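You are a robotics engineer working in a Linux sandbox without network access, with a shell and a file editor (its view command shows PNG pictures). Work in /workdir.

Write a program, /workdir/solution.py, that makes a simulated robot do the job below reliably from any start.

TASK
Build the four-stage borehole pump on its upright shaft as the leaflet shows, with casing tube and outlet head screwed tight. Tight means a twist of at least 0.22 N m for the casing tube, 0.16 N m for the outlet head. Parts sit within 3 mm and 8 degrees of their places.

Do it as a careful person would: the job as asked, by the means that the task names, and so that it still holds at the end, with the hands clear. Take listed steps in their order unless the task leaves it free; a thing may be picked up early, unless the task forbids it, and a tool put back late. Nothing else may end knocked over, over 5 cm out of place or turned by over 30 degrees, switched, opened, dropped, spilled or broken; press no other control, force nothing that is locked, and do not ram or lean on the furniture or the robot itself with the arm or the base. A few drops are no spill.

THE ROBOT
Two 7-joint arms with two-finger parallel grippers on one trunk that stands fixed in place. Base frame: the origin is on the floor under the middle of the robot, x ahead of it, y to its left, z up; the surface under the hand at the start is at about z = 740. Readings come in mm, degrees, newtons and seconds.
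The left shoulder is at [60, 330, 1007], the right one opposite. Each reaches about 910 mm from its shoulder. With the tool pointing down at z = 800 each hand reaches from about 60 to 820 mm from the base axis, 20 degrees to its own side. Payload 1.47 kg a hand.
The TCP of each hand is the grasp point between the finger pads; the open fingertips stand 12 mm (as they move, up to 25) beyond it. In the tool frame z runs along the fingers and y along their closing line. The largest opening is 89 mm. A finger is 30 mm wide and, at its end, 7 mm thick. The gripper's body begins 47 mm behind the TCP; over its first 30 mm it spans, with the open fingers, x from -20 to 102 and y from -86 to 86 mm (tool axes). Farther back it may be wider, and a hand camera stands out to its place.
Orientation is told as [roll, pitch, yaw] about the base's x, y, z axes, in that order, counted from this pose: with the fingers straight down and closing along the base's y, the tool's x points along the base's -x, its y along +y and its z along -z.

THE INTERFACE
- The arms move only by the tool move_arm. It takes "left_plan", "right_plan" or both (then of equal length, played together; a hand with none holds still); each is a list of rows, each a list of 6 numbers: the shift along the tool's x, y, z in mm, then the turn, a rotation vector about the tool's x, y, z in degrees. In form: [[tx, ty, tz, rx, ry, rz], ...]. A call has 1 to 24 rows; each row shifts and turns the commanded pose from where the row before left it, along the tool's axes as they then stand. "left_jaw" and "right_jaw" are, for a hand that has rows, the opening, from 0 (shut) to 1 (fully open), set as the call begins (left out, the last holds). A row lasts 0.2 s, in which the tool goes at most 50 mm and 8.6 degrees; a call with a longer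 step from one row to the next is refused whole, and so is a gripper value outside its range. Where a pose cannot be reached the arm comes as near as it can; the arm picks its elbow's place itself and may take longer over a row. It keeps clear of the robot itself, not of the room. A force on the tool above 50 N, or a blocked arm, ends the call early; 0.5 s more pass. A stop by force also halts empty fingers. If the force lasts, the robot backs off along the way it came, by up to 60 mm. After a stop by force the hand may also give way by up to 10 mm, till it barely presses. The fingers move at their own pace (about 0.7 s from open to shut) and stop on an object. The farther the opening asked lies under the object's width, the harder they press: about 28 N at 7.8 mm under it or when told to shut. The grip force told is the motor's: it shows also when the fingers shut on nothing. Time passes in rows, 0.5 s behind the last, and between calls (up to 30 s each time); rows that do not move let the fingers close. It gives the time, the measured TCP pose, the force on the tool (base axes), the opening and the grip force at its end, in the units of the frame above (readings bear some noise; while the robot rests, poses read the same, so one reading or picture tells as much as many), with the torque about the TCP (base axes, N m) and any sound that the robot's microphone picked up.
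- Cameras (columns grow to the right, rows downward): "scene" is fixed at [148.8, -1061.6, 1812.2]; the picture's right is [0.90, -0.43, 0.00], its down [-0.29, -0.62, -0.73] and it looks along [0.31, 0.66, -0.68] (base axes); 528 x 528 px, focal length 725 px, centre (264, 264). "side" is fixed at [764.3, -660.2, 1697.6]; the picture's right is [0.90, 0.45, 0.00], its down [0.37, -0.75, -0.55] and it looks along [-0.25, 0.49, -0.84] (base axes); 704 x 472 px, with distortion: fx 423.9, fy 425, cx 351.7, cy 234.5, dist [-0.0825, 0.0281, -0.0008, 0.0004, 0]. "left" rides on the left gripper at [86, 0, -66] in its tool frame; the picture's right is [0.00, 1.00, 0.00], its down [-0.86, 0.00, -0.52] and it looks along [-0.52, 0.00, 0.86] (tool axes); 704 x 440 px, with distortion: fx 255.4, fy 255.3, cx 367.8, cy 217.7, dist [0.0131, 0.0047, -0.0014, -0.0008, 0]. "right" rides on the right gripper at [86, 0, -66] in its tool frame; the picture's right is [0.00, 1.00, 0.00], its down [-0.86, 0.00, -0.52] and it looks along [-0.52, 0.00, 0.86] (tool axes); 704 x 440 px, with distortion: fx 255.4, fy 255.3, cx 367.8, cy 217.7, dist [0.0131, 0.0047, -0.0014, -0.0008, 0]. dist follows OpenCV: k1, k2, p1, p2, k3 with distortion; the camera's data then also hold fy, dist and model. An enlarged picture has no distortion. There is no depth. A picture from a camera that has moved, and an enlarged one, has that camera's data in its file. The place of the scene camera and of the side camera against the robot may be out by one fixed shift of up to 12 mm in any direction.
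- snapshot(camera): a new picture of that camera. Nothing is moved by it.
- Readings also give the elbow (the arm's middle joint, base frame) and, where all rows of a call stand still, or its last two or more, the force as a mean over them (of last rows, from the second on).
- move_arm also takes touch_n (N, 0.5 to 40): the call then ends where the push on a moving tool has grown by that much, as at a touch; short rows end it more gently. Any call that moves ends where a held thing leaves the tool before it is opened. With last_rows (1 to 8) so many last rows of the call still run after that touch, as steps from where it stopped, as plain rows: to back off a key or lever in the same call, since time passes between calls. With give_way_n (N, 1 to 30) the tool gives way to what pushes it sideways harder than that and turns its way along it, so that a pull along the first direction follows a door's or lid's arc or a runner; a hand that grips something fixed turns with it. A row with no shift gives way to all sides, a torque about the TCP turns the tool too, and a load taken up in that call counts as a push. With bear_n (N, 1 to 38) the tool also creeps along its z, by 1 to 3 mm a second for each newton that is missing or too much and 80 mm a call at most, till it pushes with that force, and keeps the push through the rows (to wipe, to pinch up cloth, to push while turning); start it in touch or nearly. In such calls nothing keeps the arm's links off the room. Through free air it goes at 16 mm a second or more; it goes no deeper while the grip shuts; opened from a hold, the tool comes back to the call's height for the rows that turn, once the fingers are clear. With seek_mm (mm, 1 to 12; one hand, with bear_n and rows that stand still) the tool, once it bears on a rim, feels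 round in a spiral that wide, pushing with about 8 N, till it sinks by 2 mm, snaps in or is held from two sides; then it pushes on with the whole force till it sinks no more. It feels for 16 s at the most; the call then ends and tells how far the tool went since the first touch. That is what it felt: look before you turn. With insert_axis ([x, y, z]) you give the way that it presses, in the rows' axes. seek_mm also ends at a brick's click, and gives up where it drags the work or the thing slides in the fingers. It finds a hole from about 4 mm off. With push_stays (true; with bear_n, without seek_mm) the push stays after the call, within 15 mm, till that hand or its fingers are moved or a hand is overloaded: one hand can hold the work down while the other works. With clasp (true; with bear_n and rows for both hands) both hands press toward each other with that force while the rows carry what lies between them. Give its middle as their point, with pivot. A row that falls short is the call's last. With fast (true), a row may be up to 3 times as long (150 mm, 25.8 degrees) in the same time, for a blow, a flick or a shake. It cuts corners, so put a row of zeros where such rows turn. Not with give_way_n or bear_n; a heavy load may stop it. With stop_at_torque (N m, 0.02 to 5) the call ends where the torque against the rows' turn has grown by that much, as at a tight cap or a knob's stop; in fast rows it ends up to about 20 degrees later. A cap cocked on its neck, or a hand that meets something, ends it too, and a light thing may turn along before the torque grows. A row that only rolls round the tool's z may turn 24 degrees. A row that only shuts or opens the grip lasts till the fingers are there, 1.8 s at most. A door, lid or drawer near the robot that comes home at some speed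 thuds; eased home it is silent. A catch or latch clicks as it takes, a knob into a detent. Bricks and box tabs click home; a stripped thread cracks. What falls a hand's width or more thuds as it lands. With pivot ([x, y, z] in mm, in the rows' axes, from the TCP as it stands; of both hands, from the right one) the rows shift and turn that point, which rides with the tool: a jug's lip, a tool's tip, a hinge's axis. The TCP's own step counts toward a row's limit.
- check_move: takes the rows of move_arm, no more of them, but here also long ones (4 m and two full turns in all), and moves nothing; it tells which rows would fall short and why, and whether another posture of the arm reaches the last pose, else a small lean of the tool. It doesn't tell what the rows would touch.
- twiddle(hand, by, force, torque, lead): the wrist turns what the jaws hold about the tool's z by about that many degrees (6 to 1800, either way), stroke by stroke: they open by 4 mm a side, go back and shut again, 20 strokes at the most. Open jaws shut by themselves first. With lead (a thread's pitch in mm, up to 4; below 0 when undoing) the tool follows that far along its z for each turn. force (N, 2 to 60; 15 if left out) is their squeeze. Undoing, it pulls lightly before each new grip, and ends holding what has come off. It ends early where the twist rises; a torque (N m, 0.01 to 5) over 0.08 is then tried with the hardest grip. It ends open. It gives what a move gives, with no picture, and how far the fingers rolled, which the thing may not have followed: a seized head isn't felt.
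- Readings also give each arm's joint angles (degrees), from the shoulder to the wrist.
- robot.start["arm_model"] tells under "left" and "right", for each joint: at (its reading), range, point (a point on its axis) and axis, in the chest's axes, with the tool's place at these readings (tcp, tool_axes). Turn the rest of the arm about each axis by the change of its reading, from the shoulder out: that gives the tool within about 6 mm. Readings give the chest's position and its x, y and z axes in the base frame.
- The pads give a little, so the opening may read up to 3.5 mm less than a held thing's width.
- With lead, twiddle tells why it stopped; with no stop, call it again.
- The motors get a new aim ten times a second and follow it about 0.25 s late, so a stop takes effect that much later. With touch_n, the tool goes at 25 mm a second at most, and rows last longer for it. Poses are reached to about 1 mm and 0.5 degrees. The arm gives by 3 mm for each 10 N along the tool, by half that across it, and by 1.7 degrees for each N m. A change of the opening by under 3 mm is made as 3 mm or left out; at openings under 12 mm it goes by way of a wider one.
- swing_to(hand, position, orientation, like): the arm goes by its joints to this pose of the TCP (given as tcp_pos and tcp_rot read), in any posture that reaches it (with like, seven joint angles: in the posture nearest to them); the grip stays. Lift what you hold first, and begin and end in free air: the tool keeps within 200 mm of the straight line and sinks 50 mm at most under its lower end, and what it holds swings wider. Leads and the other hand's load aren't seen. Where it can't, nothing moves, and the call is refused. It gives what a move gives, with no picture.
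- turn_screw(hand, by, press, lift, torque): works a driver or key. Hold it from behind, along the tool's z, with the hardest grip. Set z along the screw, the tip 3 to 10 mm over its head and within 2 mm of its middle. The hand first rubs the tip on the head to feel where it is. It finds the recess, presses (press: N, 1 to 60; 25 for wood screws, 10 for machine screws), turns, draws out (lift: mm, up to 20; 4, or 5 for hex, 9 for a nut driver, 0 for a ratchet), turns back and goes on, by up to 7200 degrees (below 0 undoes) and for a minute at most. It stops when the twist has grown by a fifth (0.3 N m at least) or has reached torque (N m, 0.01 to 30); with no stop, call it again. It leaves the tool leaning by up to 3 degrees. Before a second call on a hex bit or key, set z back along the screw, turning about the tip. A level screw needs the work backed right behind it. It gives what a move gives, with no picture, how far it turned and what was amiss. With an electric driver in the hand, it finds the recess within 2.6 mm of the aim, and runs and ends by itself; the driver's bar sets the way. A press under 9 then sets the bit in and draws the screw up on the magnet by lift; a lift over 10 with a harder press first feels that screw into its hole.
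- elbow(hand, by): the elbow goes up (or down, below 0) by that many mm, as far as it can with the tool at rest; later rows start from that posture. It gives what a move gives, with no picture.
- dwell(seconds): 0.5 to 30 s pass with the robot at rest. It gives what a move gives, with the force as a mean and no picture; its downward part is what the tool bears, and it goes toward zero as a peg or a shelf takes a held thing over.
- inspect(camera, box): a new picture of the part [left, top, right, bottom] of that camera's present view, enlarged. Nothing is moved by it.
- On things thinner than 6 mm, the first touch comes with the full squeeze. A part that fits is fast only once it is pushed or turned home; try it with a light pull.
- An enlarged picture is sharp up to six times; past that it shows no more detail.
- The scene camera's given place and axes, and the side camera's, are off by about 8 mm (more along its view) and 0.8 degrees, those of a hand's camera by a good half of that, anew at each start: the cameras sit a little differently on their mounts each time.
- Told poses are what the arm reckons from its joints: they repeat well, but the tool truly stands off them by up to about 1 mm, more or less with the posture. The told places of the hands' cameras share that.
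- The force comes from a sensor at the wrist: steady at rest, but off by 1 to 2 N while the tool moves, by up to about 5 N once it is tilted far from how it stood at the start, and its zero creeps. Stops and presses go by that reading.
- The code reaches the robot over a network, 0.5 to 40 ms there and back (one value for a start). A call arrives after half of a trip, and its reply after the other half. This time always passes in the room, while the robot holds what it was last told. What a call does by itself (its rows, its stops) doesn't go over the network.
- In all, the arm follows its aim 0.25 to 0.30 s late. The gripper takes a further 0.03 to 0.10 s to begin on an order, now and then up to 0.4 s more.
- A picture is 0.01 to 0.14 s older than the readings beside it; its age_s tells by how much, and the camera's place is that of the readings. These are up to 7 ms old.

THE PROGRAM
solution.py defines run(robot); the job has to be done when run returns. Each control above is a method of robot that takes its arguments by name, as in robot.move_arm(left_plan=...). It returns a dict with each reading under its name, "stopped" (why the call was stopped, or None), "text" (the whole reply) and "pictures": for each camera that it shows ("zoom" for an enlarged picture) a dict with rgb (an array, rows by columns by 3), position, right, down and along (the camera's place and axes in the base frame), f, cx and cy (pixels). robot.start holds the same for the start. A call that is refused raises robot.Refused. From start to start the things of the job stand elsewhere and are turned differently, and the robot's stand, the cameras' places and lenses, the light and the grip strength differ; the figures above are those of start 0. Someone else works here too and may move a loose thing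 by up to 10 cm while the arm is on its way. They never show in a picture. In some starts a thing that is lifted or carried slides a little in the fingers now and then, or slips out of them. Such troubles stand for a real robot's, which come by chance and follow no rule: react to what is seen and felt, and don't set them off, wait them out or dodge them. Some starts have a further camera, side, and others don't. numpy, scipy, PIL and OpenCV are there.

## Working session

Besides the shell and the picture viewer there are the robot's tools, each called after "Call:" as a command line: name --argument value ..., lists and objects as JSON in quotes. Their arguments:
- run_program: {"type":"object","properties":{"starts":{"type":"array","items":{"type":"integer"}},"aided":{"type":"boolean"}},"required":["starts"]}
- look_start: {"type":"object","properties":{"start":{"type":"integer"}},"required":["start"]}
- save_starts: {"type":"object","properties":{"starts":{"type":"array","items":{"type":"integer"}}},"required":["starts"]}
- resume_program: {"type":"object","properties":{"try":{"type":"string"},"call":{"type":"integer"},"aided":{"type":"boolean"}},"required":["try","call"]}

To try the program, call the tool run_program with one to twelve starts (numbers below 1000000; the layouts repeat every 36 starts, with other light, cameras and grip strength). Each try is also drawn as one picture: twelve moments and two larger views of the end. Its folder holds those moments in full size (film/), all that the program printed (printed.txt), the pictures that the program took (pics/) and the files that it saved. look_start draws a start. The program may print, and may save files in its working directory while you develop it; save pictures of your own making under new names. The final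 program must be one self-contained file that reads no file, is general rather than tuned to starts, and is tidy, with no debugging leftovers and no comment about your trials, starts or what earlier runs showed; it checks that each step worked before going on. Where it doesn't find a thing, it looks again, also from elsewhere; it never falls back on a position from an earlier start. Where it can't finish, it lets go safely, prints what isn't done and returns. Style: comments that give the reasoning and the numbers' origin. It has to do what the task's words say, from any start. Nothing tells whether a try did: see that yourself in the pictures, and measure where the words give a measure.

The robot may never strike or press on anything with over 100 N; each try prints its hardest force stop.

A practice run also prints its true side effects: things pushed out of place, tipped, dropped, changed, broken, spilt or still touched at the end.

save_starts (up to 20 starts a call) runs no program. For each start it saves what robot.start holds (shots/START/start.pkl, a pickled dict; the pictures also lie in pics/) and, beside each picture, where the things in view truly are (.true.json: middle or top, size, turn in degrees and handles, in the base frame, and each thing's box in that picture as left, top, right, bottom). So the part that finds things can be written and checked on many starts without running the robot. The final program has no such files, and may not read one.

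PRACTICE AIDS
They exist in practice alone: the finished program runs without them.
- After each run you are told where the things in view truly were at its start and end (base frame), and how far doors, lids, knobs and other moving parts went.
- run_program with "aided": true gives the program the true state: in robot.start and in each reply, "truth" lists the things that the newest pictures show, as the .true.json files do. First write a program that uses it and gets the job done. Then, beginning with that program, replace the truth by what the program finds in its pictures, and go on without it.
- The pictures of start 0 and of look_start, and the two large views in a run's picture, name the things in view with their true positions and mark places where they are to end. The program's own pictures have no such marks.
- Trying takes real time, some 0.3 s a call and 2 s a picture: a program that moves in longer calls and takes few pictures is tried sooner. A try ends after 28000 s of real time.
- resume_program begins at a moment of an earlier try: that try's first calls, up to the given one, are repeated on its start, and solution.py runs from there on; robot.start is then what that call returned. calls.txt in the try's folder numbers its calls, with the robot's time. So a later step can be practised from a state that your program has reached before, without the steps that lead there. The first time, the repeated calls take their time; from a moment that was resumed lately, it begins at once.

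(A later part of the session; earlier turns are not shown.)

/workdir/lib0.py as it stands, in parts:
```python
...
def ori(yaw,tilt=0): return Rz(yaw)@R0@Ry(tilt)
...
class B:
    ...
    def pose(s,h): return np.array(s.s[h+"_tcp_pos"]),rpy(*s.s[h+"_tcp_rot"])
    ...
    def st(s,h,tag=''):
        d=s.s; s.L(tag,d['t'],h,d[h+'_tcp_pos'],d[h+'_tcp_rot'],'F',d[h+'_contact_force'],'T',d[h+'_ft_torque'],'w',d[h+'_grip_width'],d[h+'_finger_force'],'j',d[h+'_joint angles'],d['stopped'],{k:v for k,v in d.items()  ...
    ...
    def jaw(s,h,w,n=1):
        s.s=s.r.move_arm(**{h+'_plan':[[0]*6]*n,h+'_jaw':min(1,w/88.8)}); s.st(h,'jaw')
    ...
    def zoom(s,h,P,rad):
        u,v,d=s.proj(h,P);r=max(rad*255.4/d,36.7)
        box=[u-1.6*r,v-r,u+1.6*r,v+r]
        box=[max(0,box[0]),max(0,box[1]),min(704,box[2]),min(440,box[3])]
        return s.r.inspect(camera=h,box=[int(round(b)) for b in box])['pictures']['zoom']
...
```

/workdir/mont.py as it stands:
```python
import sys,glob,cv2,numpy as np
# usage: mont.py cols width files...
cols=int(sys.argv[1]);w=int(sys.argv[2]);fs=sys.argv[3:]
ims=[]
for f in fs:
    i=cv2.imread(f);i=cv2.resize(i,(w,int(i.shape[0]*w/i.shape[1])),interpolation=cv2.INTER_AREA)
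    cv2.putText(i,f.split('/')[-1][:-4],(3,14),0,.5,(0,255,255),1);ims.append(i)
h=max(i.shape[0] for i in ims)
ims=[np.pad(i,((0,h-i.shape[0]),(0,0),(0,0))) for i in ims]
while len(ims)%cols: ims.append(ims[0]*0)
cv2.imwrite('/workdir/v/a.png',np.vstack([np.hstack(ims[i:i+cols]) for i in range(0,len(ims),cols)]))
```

View /workdir/v/a.png

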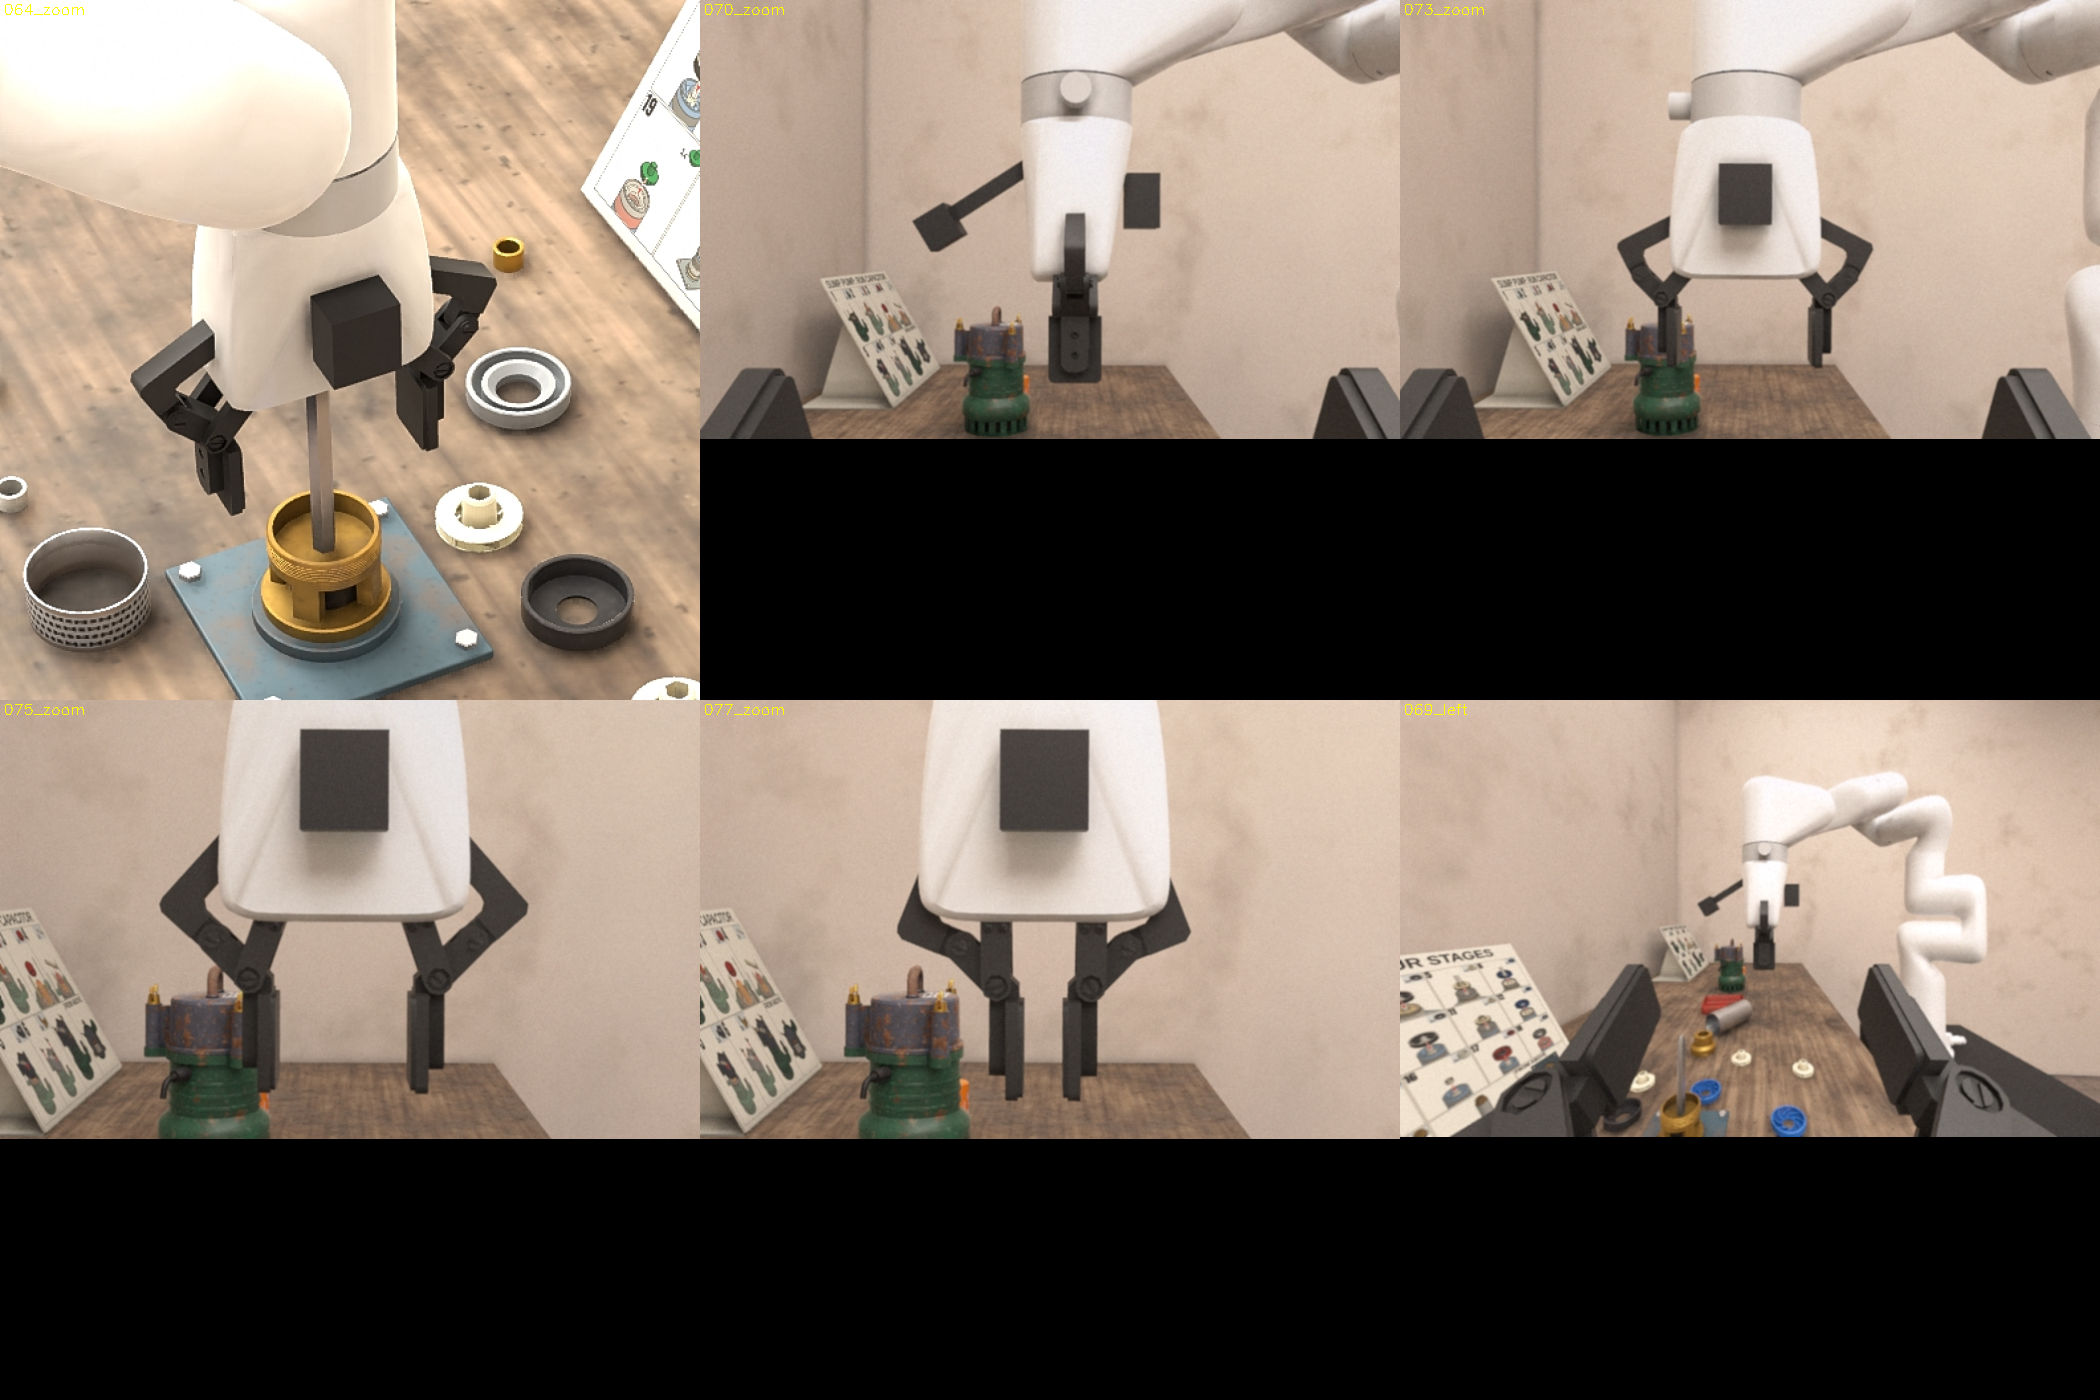

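```bash
cd /workdir; cat >> lib0.py <<'EOF'
def HT(h,t): return ori(h+180,t)
def tip(w): return 25-54.8+np.sqrt(54.8**2-(w/2-10)**2)
class C(B):
    ht={'left':[180.,0.],'right':[-180.,0.]}
    def to(s,h,p,hd,t,jaw=None,step=45,still=0,**kw):
        p0,Ra=s.pose(h);h0,t0=s.ht[h];p=np.array(p,float)
        n=int(max(1,np.ceil(np.linalg.norm(p-p0)/step),np.ceil(np.hypot(hd-h0,t-t0)/8)))
        rr=[]
        for i in range(1,n+1):
            R=HT(h0+(hd-h0)*i/n,t0+(t-t0)*i/n)
            rr.append([float(x) for x in (*(Ra.T@(p-p0)/n),*np.degrees(Rot.from_matrix(Ra.T@R).as_rotvec()))]);Ra=R
        rr+=[[0]*6]*still
        s.ht[h]=[hd,t]
        while rr:
            k=dict(kw);k[h+'_plan']=rr[:24];rr=rr[24:]
            if jaw is not None:k[h+'_jaw']=jaw/88.8 if jaw<88.8 else 1
            s.s=s.r.move_arm(**k); s.st(h,'go '+str(np.round(p,1)))
            if s.s['stopped']:break
    def grasp_tcp(s,xy,w,corner,hd,t,u=4):
        R=HT(hd,t);d=np.array([np.cos(np.radians(hd)),np.sin(np.radians(hd)),0])
        return np.array([*xy,740+corner])-u*d-R@[-15,0,tip(w)]
EOF
cat > solution.py <<'EOF'
import sys; sys.path.insert(0,'/workdir')
from lib0 import *
def run(robot):
    b=C(robot)
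    b.to("left",(450,300,1050),0,0)
    b.to("right",(450,-300,1050),0,0)
    for h,o,sg,items in (("right","left",1,(((673,-111),54,4,20),((554,-164),54,4,20),((500,-272),16,11,0),((596,-305),40,27,0),((410,-97),0,0,0))),
                         ("left","right",-1,(((465,175),8,12,0),((720,43),54,4,0),((718,349),54,5,0),((765,145),17,2,-10),((457,83),16,2,0),((465,-4),59,10,-45)))):
      b.to(o,(480,sg*300,1060),-90*sg,31)
      b.to(o,(480,sg*190,1060),-90*sg,100)
      for p,w,corner,hd in items:
        if w==0: continue
        g=b.grasp_tcp(p,w,corner,hd,31)
        b.to(h,(*g[:2],950),hd,31,jaw=w+20)
        b.to(h,g+[0,0,50],hd,31)
        b.zoom(h,(*p,748),35)
        b.to(h,g+[0,0,5],hd,31)
        b.to(h,g,hd,31)
        b.jaw(h,0)
        b.to(h,(*g[:2],950),hd,31)
        b.zoom(h,b.pose(h)[0]+[0,0,-15],35)
        for t in (21,75):
            q=np.array((480,sg*0,1060))
            b.to(h,q,90*sg,t)
            b.zoom(o,q+HT(90*sg,t)[:,2]*20,32)
        b.to(h,(*g[:2],950),hd,31)
        b.to(h,g+[0,0,10],hd,31)
        b.to(h,g+[0,0,.5],hd,31)
        b.jaw(h,w+20)
        b.to(h,(*g[:2],950),hd,31)
      b.to(h,(450,-sg*300,1050),0,31)
      b.to(o,(450,sg*300,1050),0,31)
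    for hd,t,p in ((-40,60,(520,-330,900)),(60,50,(480,-560,900)),(0,31,(500,-450,950))):
        b.to("right",p,hd,t); robot.snapshot(camera="right");b.zoom("right",(550,-450,770),90)
EOF
```

```text
(no output)
```

Call:
run_program --starts '[0]'

```text
start 0: the program crashed; ended at 8 s after 3 calls; force stops 0; side effects: none; picture: runs/008_start0/film.png
truly, at the start (base frame, mm): strainer ring middle [465.0, -4.0, 753.0], turned -54.0 degrees; thrust spacer middle [765.0, 145.0, 746.0], turned -2.0 degrees; stage cup middle [673.0, -111.0, 748.0], turned 96.0 degrees; stage impeller middle [682.0, -193.0, 750.0], turned 100.0 degrees; stage diffuser middle [410.0, -97.0, 746.0], turned 165.0 degrees; stage cup middle [636.0, 167.0, 748.0], turned -103.0 degrees; stage impeller middle [660.0, -33.0, 750.0], turned 37.0 degrees; stage diffuser middle [787.0, -406.0, 746.0], turned -4.0 degrees; stage cup middle [337.0, 139.0, 748.0], turned 57.0 degrees; stage impeller middle [500.0, -272.0, 750.0], turned 70.0 degrees; stage diffuser middle [770.0, -204.0, 746.0], turned 54.0 degrees; stage cup middle [665.0, 263.0, 748.0], turned -99.0 degrees; stage impeller middle [367.0, -234.0, 750.0], turned 150.0 degrees; stage diffuser middle [554.0, -164.0, 746.0], turned -37.0 degrees; bearing sleeve middle [457.0, 83.0, 745.0], turned -76.0 degrees; bearing spider middle [718.0, 349.0, 749.0], turned -159.0 degrees
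truly, at the end (base frame, mm): strainer ring middle [465.0, -4.0, 753.0], turned -54.0 degrees; thrust spacer middle [765.0, 145.0, 746.0], turned -2.0 degrees; stage cup middle [673.0, -111.0, 748.0], turned 96.0 degrees; stage impeller middle [682.0, -193.0, 750.0], turned 100.0 degrees; stage diffuser middle [410.0, -97.0, 746.0], turned 165.0 degrees; stage cup middle [636.0, 167.0, 748.0], turned -103.0 degrees; stage impeller middle [660.0, -33.0, 750.0], turned 37.0 degrees; stage diffuser middle [787.0, -406.0, 746.0], turned -4.0 degrees; stage cup middle [337.0, 139.0, 748.0], turned 57.0 degrees; stage impeller middle [500.0, -272.0, 750.0], turned 70.0 degrees; stage diffuser middle [770.0, -204.0, 746.0], turned 54.0 degrees; stage cup middle [665.0, 263.0, 748.0], turned -99.0 degrees; stage impeller middle [367.0, -234.0, 750.0], turned 150.0 degrees; stage diffuser middle [554.0, -164.0, 746.0], turned -37.0 degrees; bearing sleeve middle [457.0, 83.0, 745.0], turned -76.0 degrees; bearing spider middle [718.0, 349.0, 749.0], turned -159.0 degrees
Traceback (most recent call last):
  File "solution.py", line 9, in run
    b.to(o,(480,sg*300,1060),-90*sg,31)
    ~~~~^^^^^^^^^^^^^^^^^^^^^^^^^^^^^^^
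  File "/workdir/lib0.py", line 61, in to
    s.s=s.r.move_arm(**k); s.st(h,'go '+str(np.round(p,1)))
        ~~~~~~~~~~~~^^^^^
Refused: row 1 steps farther than a row can; nothing moved
```

```bash
cd /workdir; d=$(ls -d runs/* | tail -1); grep -E "jaw" $d/log.txt | cut -c1-130 | awk 'NR%2==1'; grep -v "None {}" $d/log.txt | cut -c1-300| head -5;  python3 mont.py 4 500 $(ls $d/pics/*zoom.png | head -20)
```

```text
ls: cannot access 'runs/008_start0/pics/*zoom.png': No such file or directory
Traceback (most recent call last):
  File "/workdir/mont.py", line 8, in <module>
    h=max(i.shape[0] for i in ims)
ValueError: max() iterable argument is empty
```

View /workdir/v/a.png

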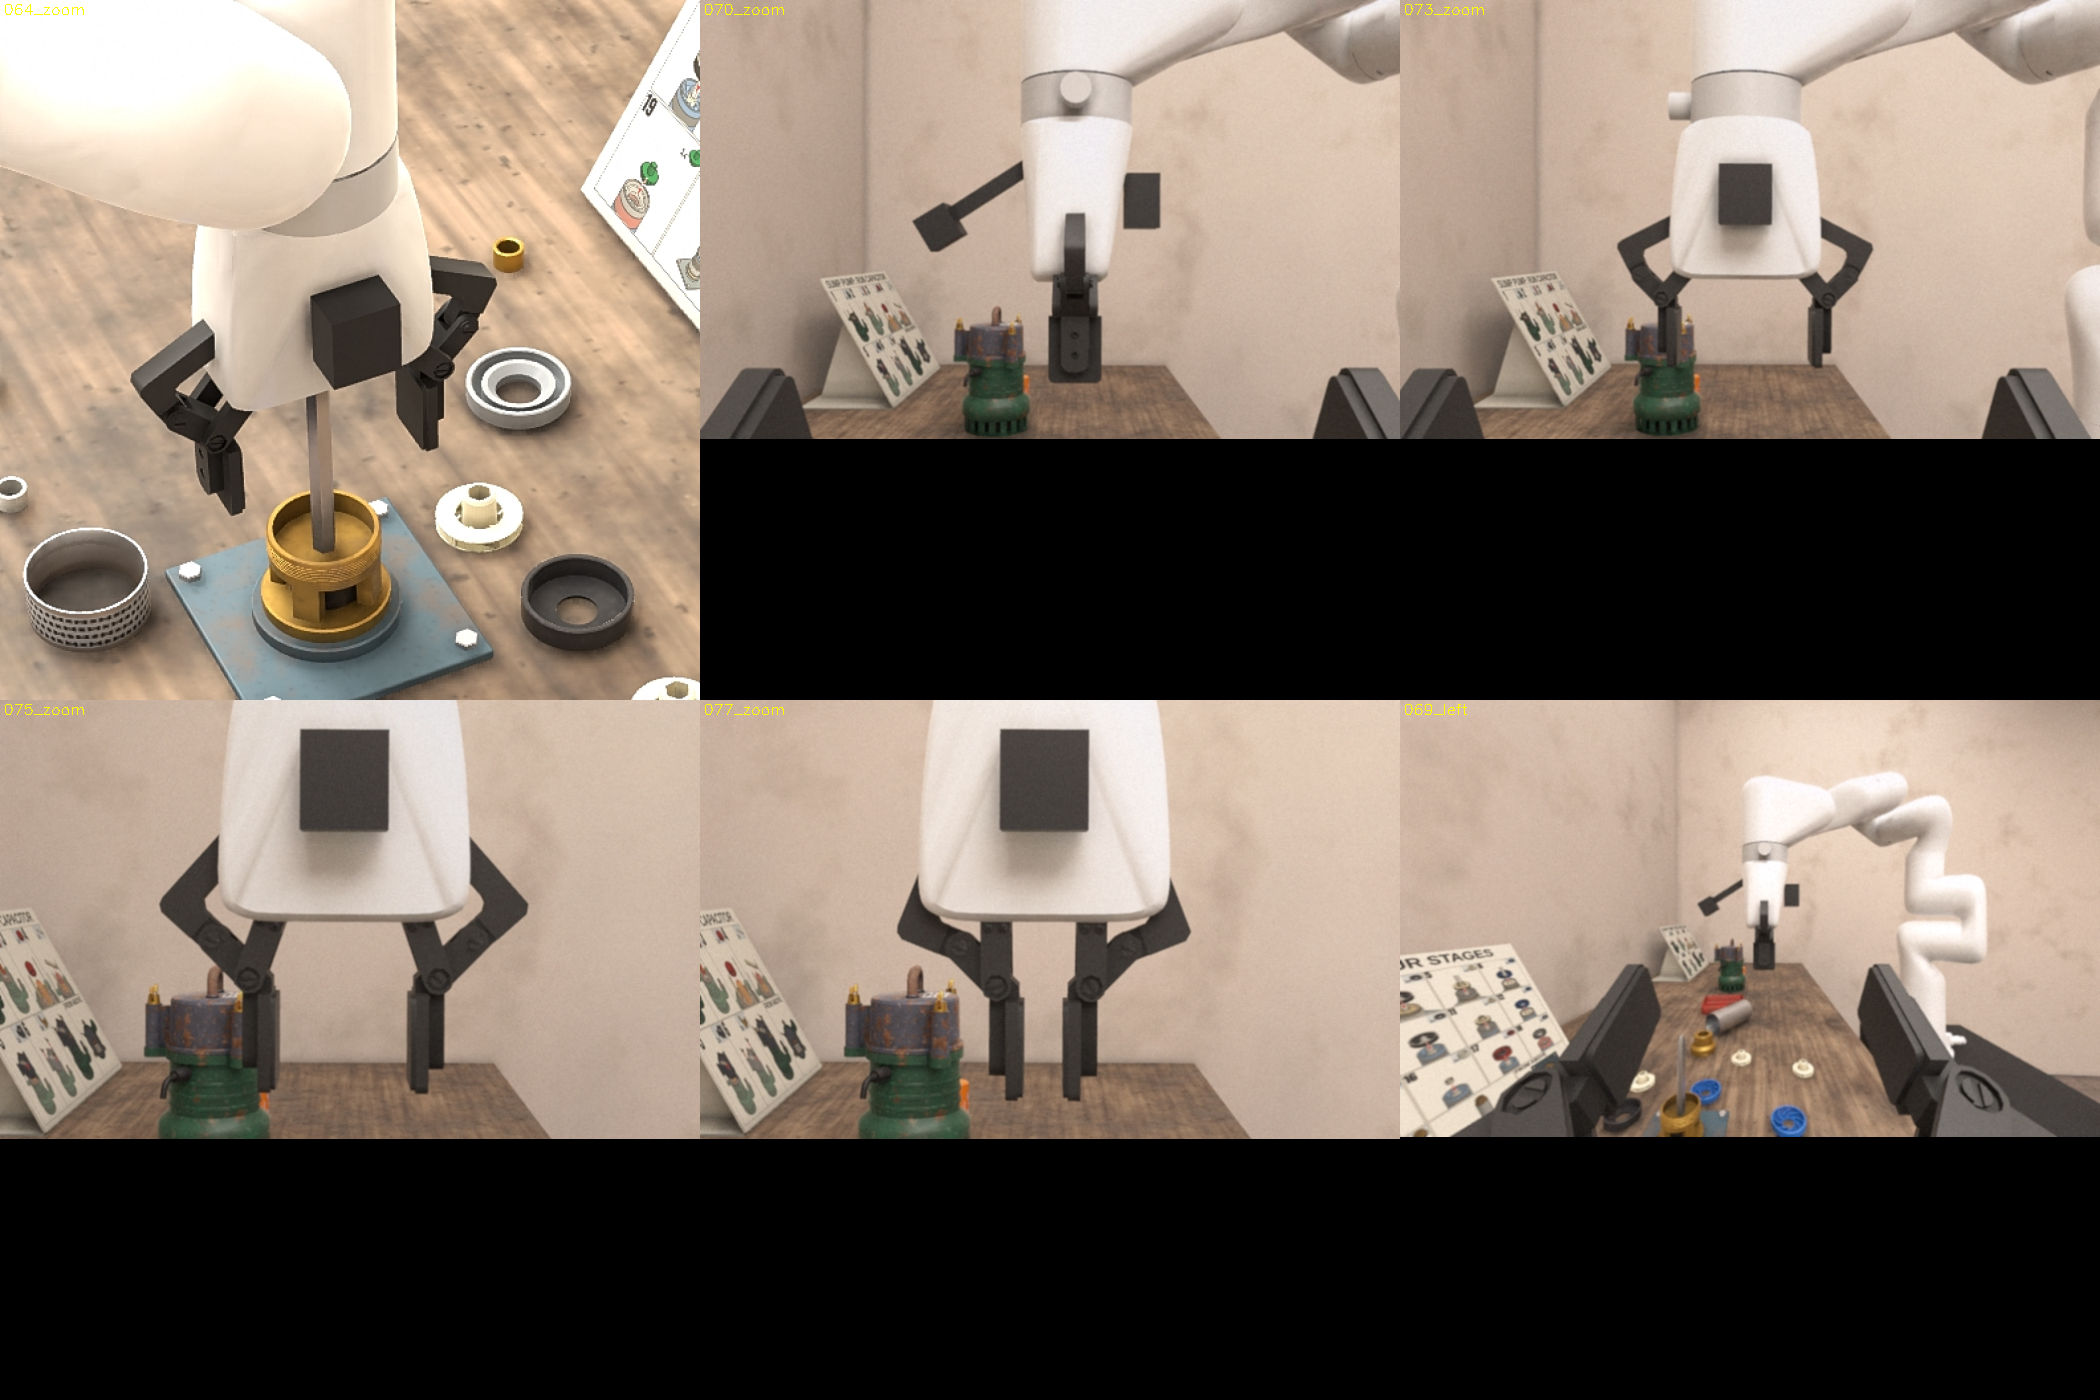

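```bash
cd /workdir; d=$(ls -d runs/* | tail -1); cat $d/log.txt | cut -c1-200; sed -i 's/np.hypot(hd-h0,t-t0)\/8/np.hypot(hd-h0,t-t0)\/7/' lib0.py
```

```text
go [ 450.  300. 1050.] 3.8 left [408.6, 216.5, 1076.2] [-0.1, 0.0, -88.4] F [0.0, 0.1, 0.1] T [-0.01, -0.01, -0.01] w 88.8 0.1 j [159.4, -100.4, -23.4, 109.0, -72.3, 155.8, -175.3] None {}
go [ 450. -300. 1050.] 7.5 right [402.8, -230.0, 1090.8] [0.2, 0.1, 89.1] F [0.0, 0.0, -0.1] T [-0.01, 0.0, -0.01] w 88.8 0.0 j [157.9, -98.2, -22.5, 107.6, -69.2, 156.3, -175.4] None {}
```

```bash
cd /workdir; sed -i "s/ht={'left':\[180.,0.\],'right':\[-180.,0.\]}/ht={'left':[-180.,0.],'right':[180.,0.]}/" lib0.py
```

```text
(no output)
```

Call:
run_program --starts '[0]'

```text
start 0: the program crashed; ended at 245 s after 174 calls; force stops 0; side effects: bore strainer is still touched; picture: runs/009_start0/film.png
truly, at the start (base frame, mm): strainer ring middle [465.0, -4.0, 753.0], turned -54.0 degrees; thrust spacer middle [765.0, 145.0, 746.0], turned -2.0 degrees; stage cup middle [673.0, -111.0, 748.0], turned 96.0 degrees; stage impeller middle [682.0, -193.0, 750.0], turned 100.0 degrees; stage diffuser middle [410.0, -97.0, 746.0], turned 165.0 degrees; stage cup middle [636.0, 167.0, 748.0], turned -103.0 degrees; stage impeller middle [660.0, -33.0, 750.0], turned 37.0 degrees; stage diffuser middle [787.0, -406.0, 746.0], turned -4.0 degrees; stage cup middle [337.0, 139.0, 748.0], turned 57.0 degrees; stage impeller middle [500.0, -272.0, 750.0], turned 70.0 degrees; stage diffuser middle [770.0, -204.0, 746.0], turned 54.0 degrees; stage cup middle [665.0, 263.0, 748.0], turned -99.0 degrees; stage impeller middle [367.0, -234.0, 750.0], turned 150.0 degrees; stage diffuser middle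 [554.0, -164.0, 746.0], turned -37.0 degrees; bearing sleeve middle [457.0, 83.0, 745.0], turned -76.0 degrees; bearing spider middle [718.0, 349.0, 749.0], turned -159.0 degrees
truly, at the end (base frame, mm): strainer ring middle [474.0, -1.0, 1002.0], turned -85.0 degrees; thrust spacer middle [764.0, 144.0, 746.0], turned 1.0 degrees; stage cup middle [673.0, -111.0, 748.0], turned 96.0 degrees; stage impeller middle [682.0, -193.0, 750.0], turned 100.0 degrees; stage diffuser middle [410.0, -97.0, 746.0], turned 165.0 degrees; stage cup middle [636.0, 167.0, 748.0], turned -103.0 degrees; stage impeller middle [660.0, -33.0, 750.0], turned 37.0 degrees; stage diffuser middle [787.0, -406.0, 746.0], turned -4.0 degrees; stage cup middle [337.0, 139.0, 748.0], turned 57.0 degrees; stage impeller middle [500.0, -272.0, 750.0], turned 71.0 degrees; stage diffuser middle [770.0, -204.0, 746.0], turned 54.0 degrees; stage cup middle [665.0, 263.0, 748.0], turned -99.0 degrees; stage impeller middle [367.0, -234.0, 750.0], turned 150.0 degrees; stage diffuser middle [603.0, -212.0, 746.0], turned -36.0 degrees; bearing sleeve middle [455.0, 82.0, 745.0], turned -76.0 degrees; bearing spider middle [719.0, 348.0, 749.0], turned -158.0 degrees
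Traceback (most recent call last):
  File "solution.py", line 24, in run
    b.to(h,q,90*sg,t)
    ~~~~^^^^^^^^^^^^^
  File "/workdir/lib0.py", line 61, in to
    s.s=s.r.move_arm(**k); s.st(h,'go '+str(np.round(p,1)))
        ~~~~~~~~~~~~^^^^^
Refused: row 1 steps farther than a row can; nothing moved
```

```bash
cd /workdir; d=$(ls -d runs/* | tail -1); grep -E "jaw" $d/log.txt | cut -c1-130 | awk 'NR%2==1'; grep -v "None {}" $d/log.txt | cut -c1-300| head -5;  python3 mont.py 4 480 $(ls $d/pics/*zoom.png | head -20)
```

```text
jaw 25.6 right [669.8, -111.9, 770.5] [0.0, 31.1, -160.0] F [-0.2, -1.0, 1.1] T [0.11, 0.09, 0.09] w 54.0 27.8 j [22.8, 38.2, -1.0
jaw 45.5 right [551.1, -165.2, 770.3] [-0.1, 30.9, -160.4] F [-0.3, -1.0, 1.0] T [0.11, 0.07, 0.1] w 0.0 22.9 j [-3.4, 27.7, 32.3,
jaw 67.0 right [495.6, -272.6, 779.8] [0.1, 30.8, -179.9] F [-0.5, -1.1, 0.4] T [0.15, -0.02, 0.11] w 16.5 28.3 j [-34.2, 15.3, 33
jaw 92.8 right [592.5, -304.7, 795.8] [0.3, 30.9, 179.8] F [0.2, -1.1, 0.1] T [0.06, -0.04, 0.13] w 42.0 27.9 j [-26.8, 23.7, 21.4
jaw 124.2 left [460.9, 174.9, 781.1] [0.5, 30.9, 179.7] F [-0.2, -0.2, -0.2] T [0.05, -0.04, 0.01] w 12.0 28.2 j [-98.9, -19.4, 12
jaw 146.0 left [716.9, 42.5, 770.7] [-0.2, 31.1, 179.9] F [-0.2, -0.1, 0.2] T [0.04, -0.01, -0.01] w 53.7 28.1 j [-115.3, -64.8, 1
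jaw 169.2 left [715.1, 348.3, 771.8] [-0.2, 31.0, 180.0] F [0.1, 0.1, 0.3] T [0.02, 0.04, -0.01] w 53.7 27.7 j [-134.4, -56.7, 127
jaw 193.6 left [760.8, 145.0, 771.2] [-0.2, 30.9, 169.8] F [-0.2, 0.0, 0.1] T [0.01, -0.01, -0.02] w 16.5 27.6 j [8.5, 49.5, 5.8, 
jaw 218.4 left [452.8, 83.2, 771.1] [0.2, 31.0, -179.9] F [-0.2, -0.4, -0.3] T [0.07, -0.04, 0.01] w 15.9 27.8 j [46.5, 16.1, -15.
jaw 241.7 left [463.2, -2.5, 776.6] [0.1, 31.1, 134.7] F [-0.4, -0.1, 0.0] T [0.02, -0.04, 0.02] w 58.8 28.3 j [3.3, 33.2, 48.6, 1
```

View /workdir/v/a.png

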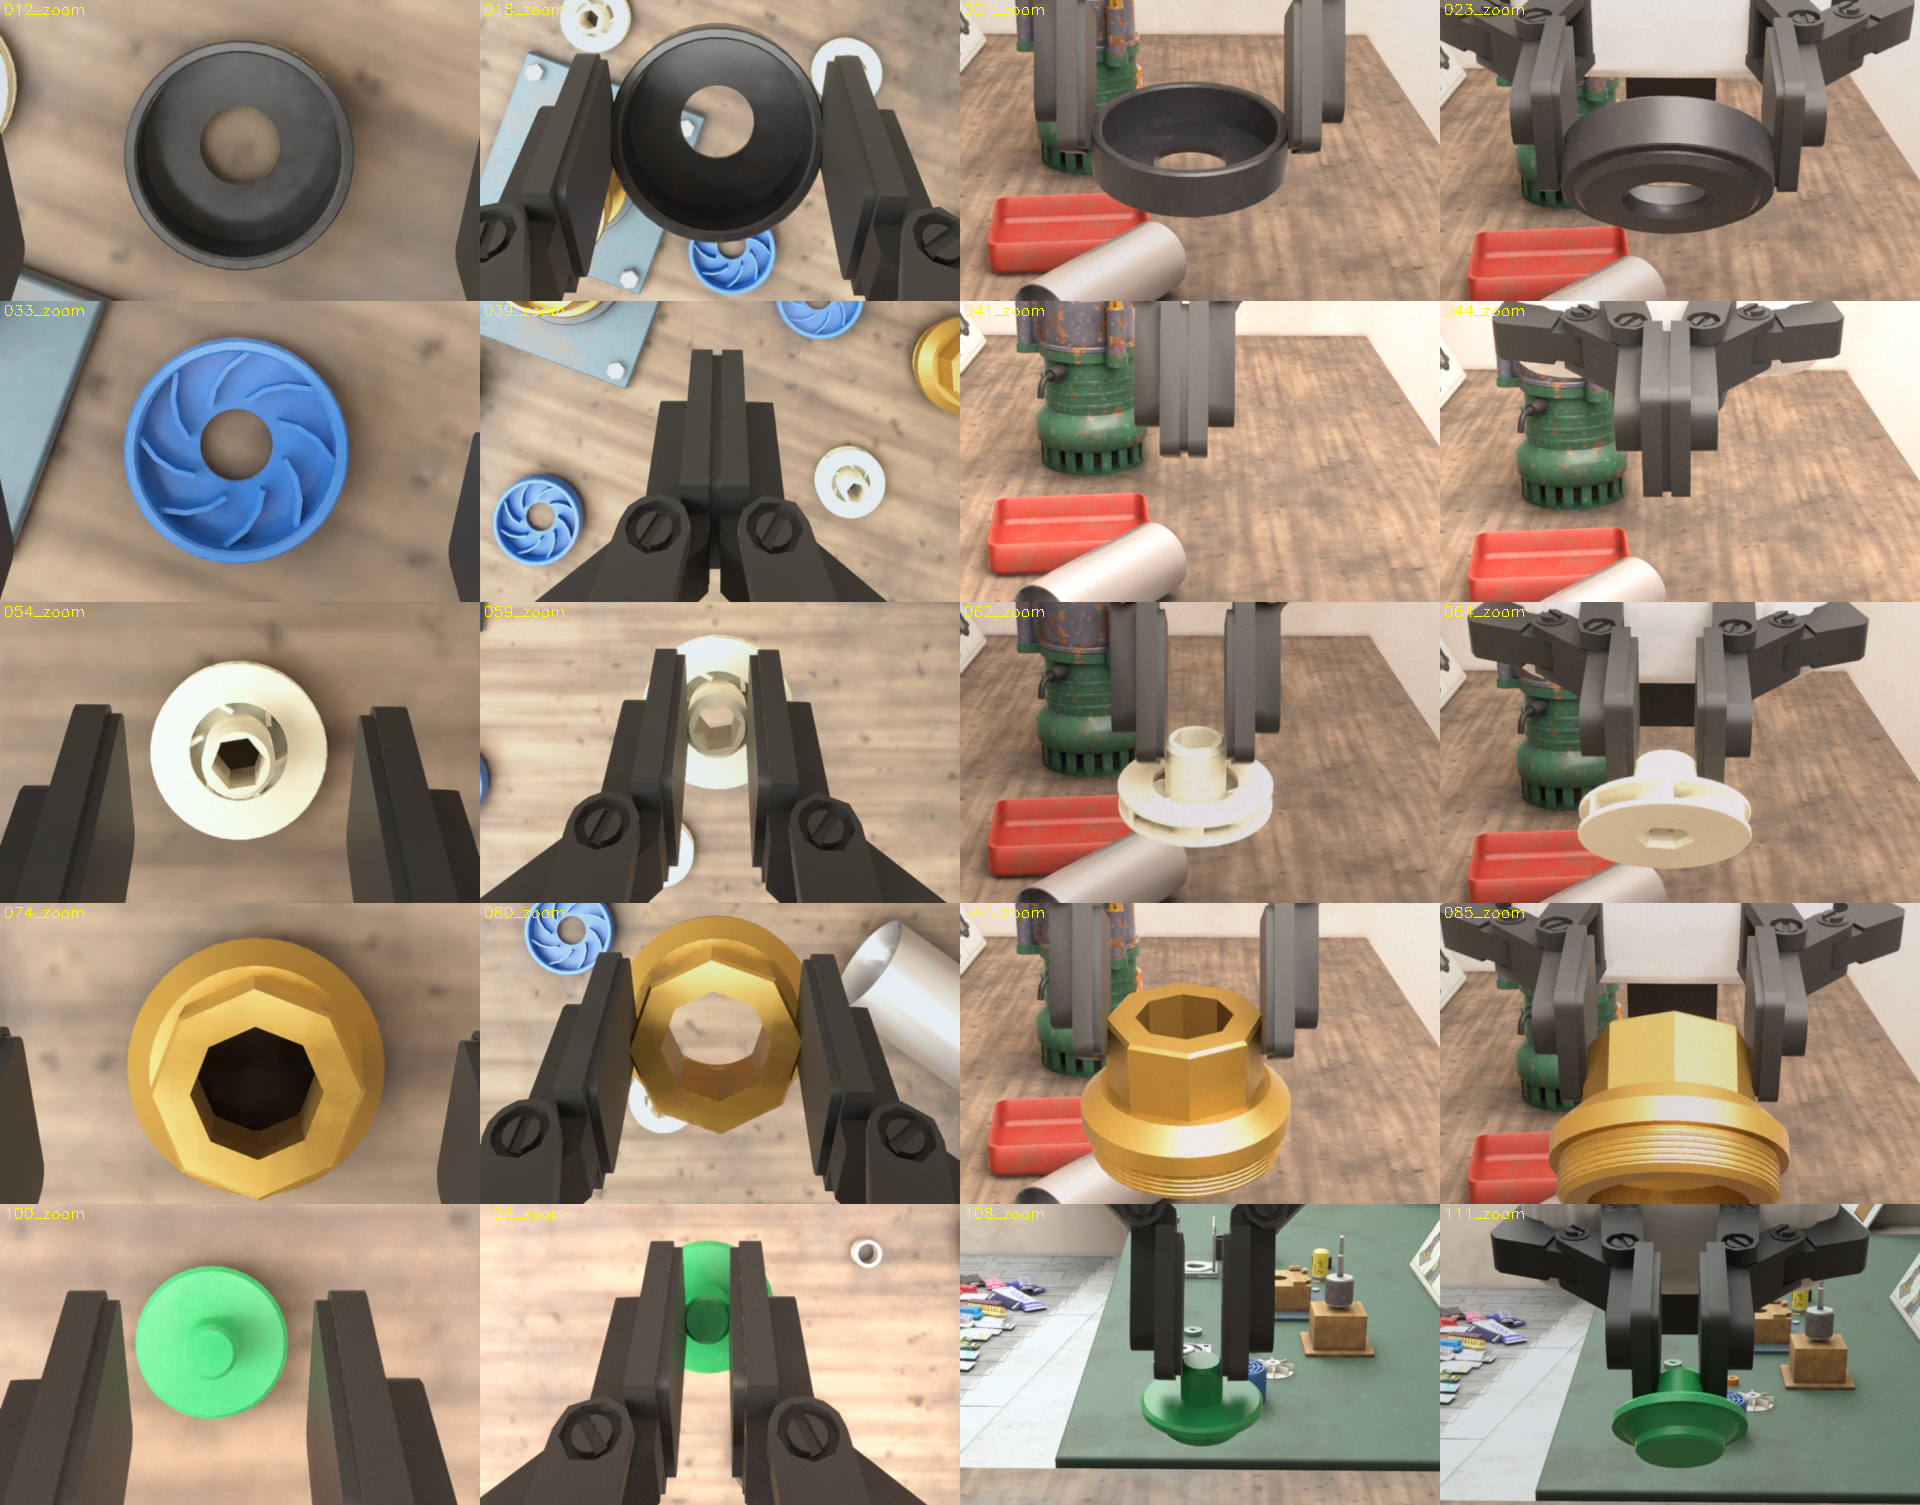

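```bash
cd /workdir; d=$(ls -d runs/* | tail -1); sed 's/F .* j /j /' $d/log.txt | cut -c1-170 | awk 'NR<14 || NR>125' | grep -v jaw; ls $d/pics/*zoom.png | wc -l
```

```text
go [ 450.  300. 1050.] 5.4 left [443.3, 287.6, 1053.4] [0.2, -0.2, 166.3] j [30.3, -19.3, -20.4, 120.8, -6.6, 77.7, -1.2] None {}
go [ 450.  300. 1050.] 6.5 left [449.4, 299.9, 1049.2] [-0.2, -0.1, 179.8] j [27.5, -18.3, -19.7, 120.8, -6.4, 76.7, 10.1] None {}
go [ 450. -300. 1050.] 11.8 right [443.3, -289.8, 1057.0] [-0.2, -0.2, -166.2] j [28.2, -19.3, -18.8, 120.4, -6.1, 78.2, -2.1] None {}
go [ 450. -300. 1050.] 12.8 right [450.4, -299.7, 1050.4] [-0.1, -0.2, -179.9] j [25.5, -17.9, -18.1, 120.4, -5.5, 76.8, 9.4] None {}
go [ 480.  300. 1060.] 16.2 left [480.4, 299.8, 1060.4] [-0.2, 31.1, 90.2] j [62.2, -25.6, -62.5, 117.0, 8.9, 74.2, -90.2] None {}
go [ 480.  190. 1060.] 18.7 left [480.2, 190.0, 1060.0] [178.8, 79.9, -91.1] j [89.3, -62.3, -91.1, 133.1, 45.9, 58.3, -120.0] None {}
go [ 670.5 -111.9  950. ] 20.9 right [671.7, -112.5, 949.7] [0.0, 30.9, -160.0] j [31.6, 18.0, -12.6, 109.9, 9.4, 21.7, -7.1] None {}
go [ 670.5 -111.9  820.8] 22.2 right [670.8, -113.1, 821.3] [0.0, 31.0, -160.0] j [25.4, 31.3, -4.5, 113.6, 15.4, 4.3, -12.8] None {}
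go [ 670.5 -111.9  775.8] 23.2 right [671.1, -111.2, 776.4] [0.1, 31.0, -160.0] j [23.2, 37.6, -1.6, 112.4, 15.9, -1.0, -13.6] None {}
go [ 670.5 -111.9  770.8] 23.9 right [670.4, -112.0, 771.1] [0.0, 31.1, -160.0] j [22.7, 38.1, -1.1, 112.5, 15.9, -1.7, -13.9] None {}
go [ 670.5 -111.9  950. ] 27.0 right [670.1, -112.4, 949.7] [0.1, 31.0, -160.1] j [31.1, 17.7, -12.0, 110.4, 8.6, 21.5, -6.4] None {}
go [ 480.    0. 1060.] 29.8 right [480.2, 0.1, 1059.9] [0.0, 20.9, -89.9] j [27.1, 1.4, 4.3, 104.5, 19.6, 64.2, -65.8] None {}
go [453.  83. 950.] 233.5 left [452.1, 83.6, 949.8] [0.1, 31.2, 179.6] j [69.3, 9.2, -23.7, 112.9, 150.8, -39.8, -114.4] None {}
go [463.5  -2.5 950. ] 237.0 left [464.6, -2.9, 949.8] [0.0, 31.2, 135.4] j [-17.5, 30.4, 77.7, 107.4, 127.9, -42.2, -141.8] None {}
go [463.5  -2.5 826.1] 238.2 left [462.5, -2.3, 825.8] [0.3, 30.6, 135.1] j [-0.3, 29.2, 54.2, 121.0, 107.8, -23.4, -117.4] None {}
go [463.5  -2.5 781.1] 239.2 left [464.2, -2.2, 780.8] [-0.5, 30.9, 134.9] j [5.4, 31.8, 46.9, 130.3, 73.3, -22.0, -82.2] None {}
go [463.5  -2.5 776.1] 240.0 left [463.3, -2.8, 776.9] [0.1, 31.2, 135.1] j [3.4, 33.4, 48.7, 131.1, 69.8, -23.1, -79.7] None {}
go [463.5  -2.5 950. ] 243.5 left [463.5, -1.5, 949.8] [0.0, 31.3, 135.2] j [-19.4, 32.5, 80.9, 108.4, 124.6, -43.5, -139.6] None {}
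go [ 480.    0. 1060.] 245.1 left [474.4, -0.9, 1025.4] [0.3, 24.3, 104.0] j [-4.8, 75.6, 117.3, 79.4, 99.0, -94.6, -175.7] None {}
39
```

```bash
cd /workdir; d=$(ls -d runs/* | tail -1); python3 mont.py 4 480 $(ls $d/pics/*zoom.png | tail -19)
```

```text
(no output)
```

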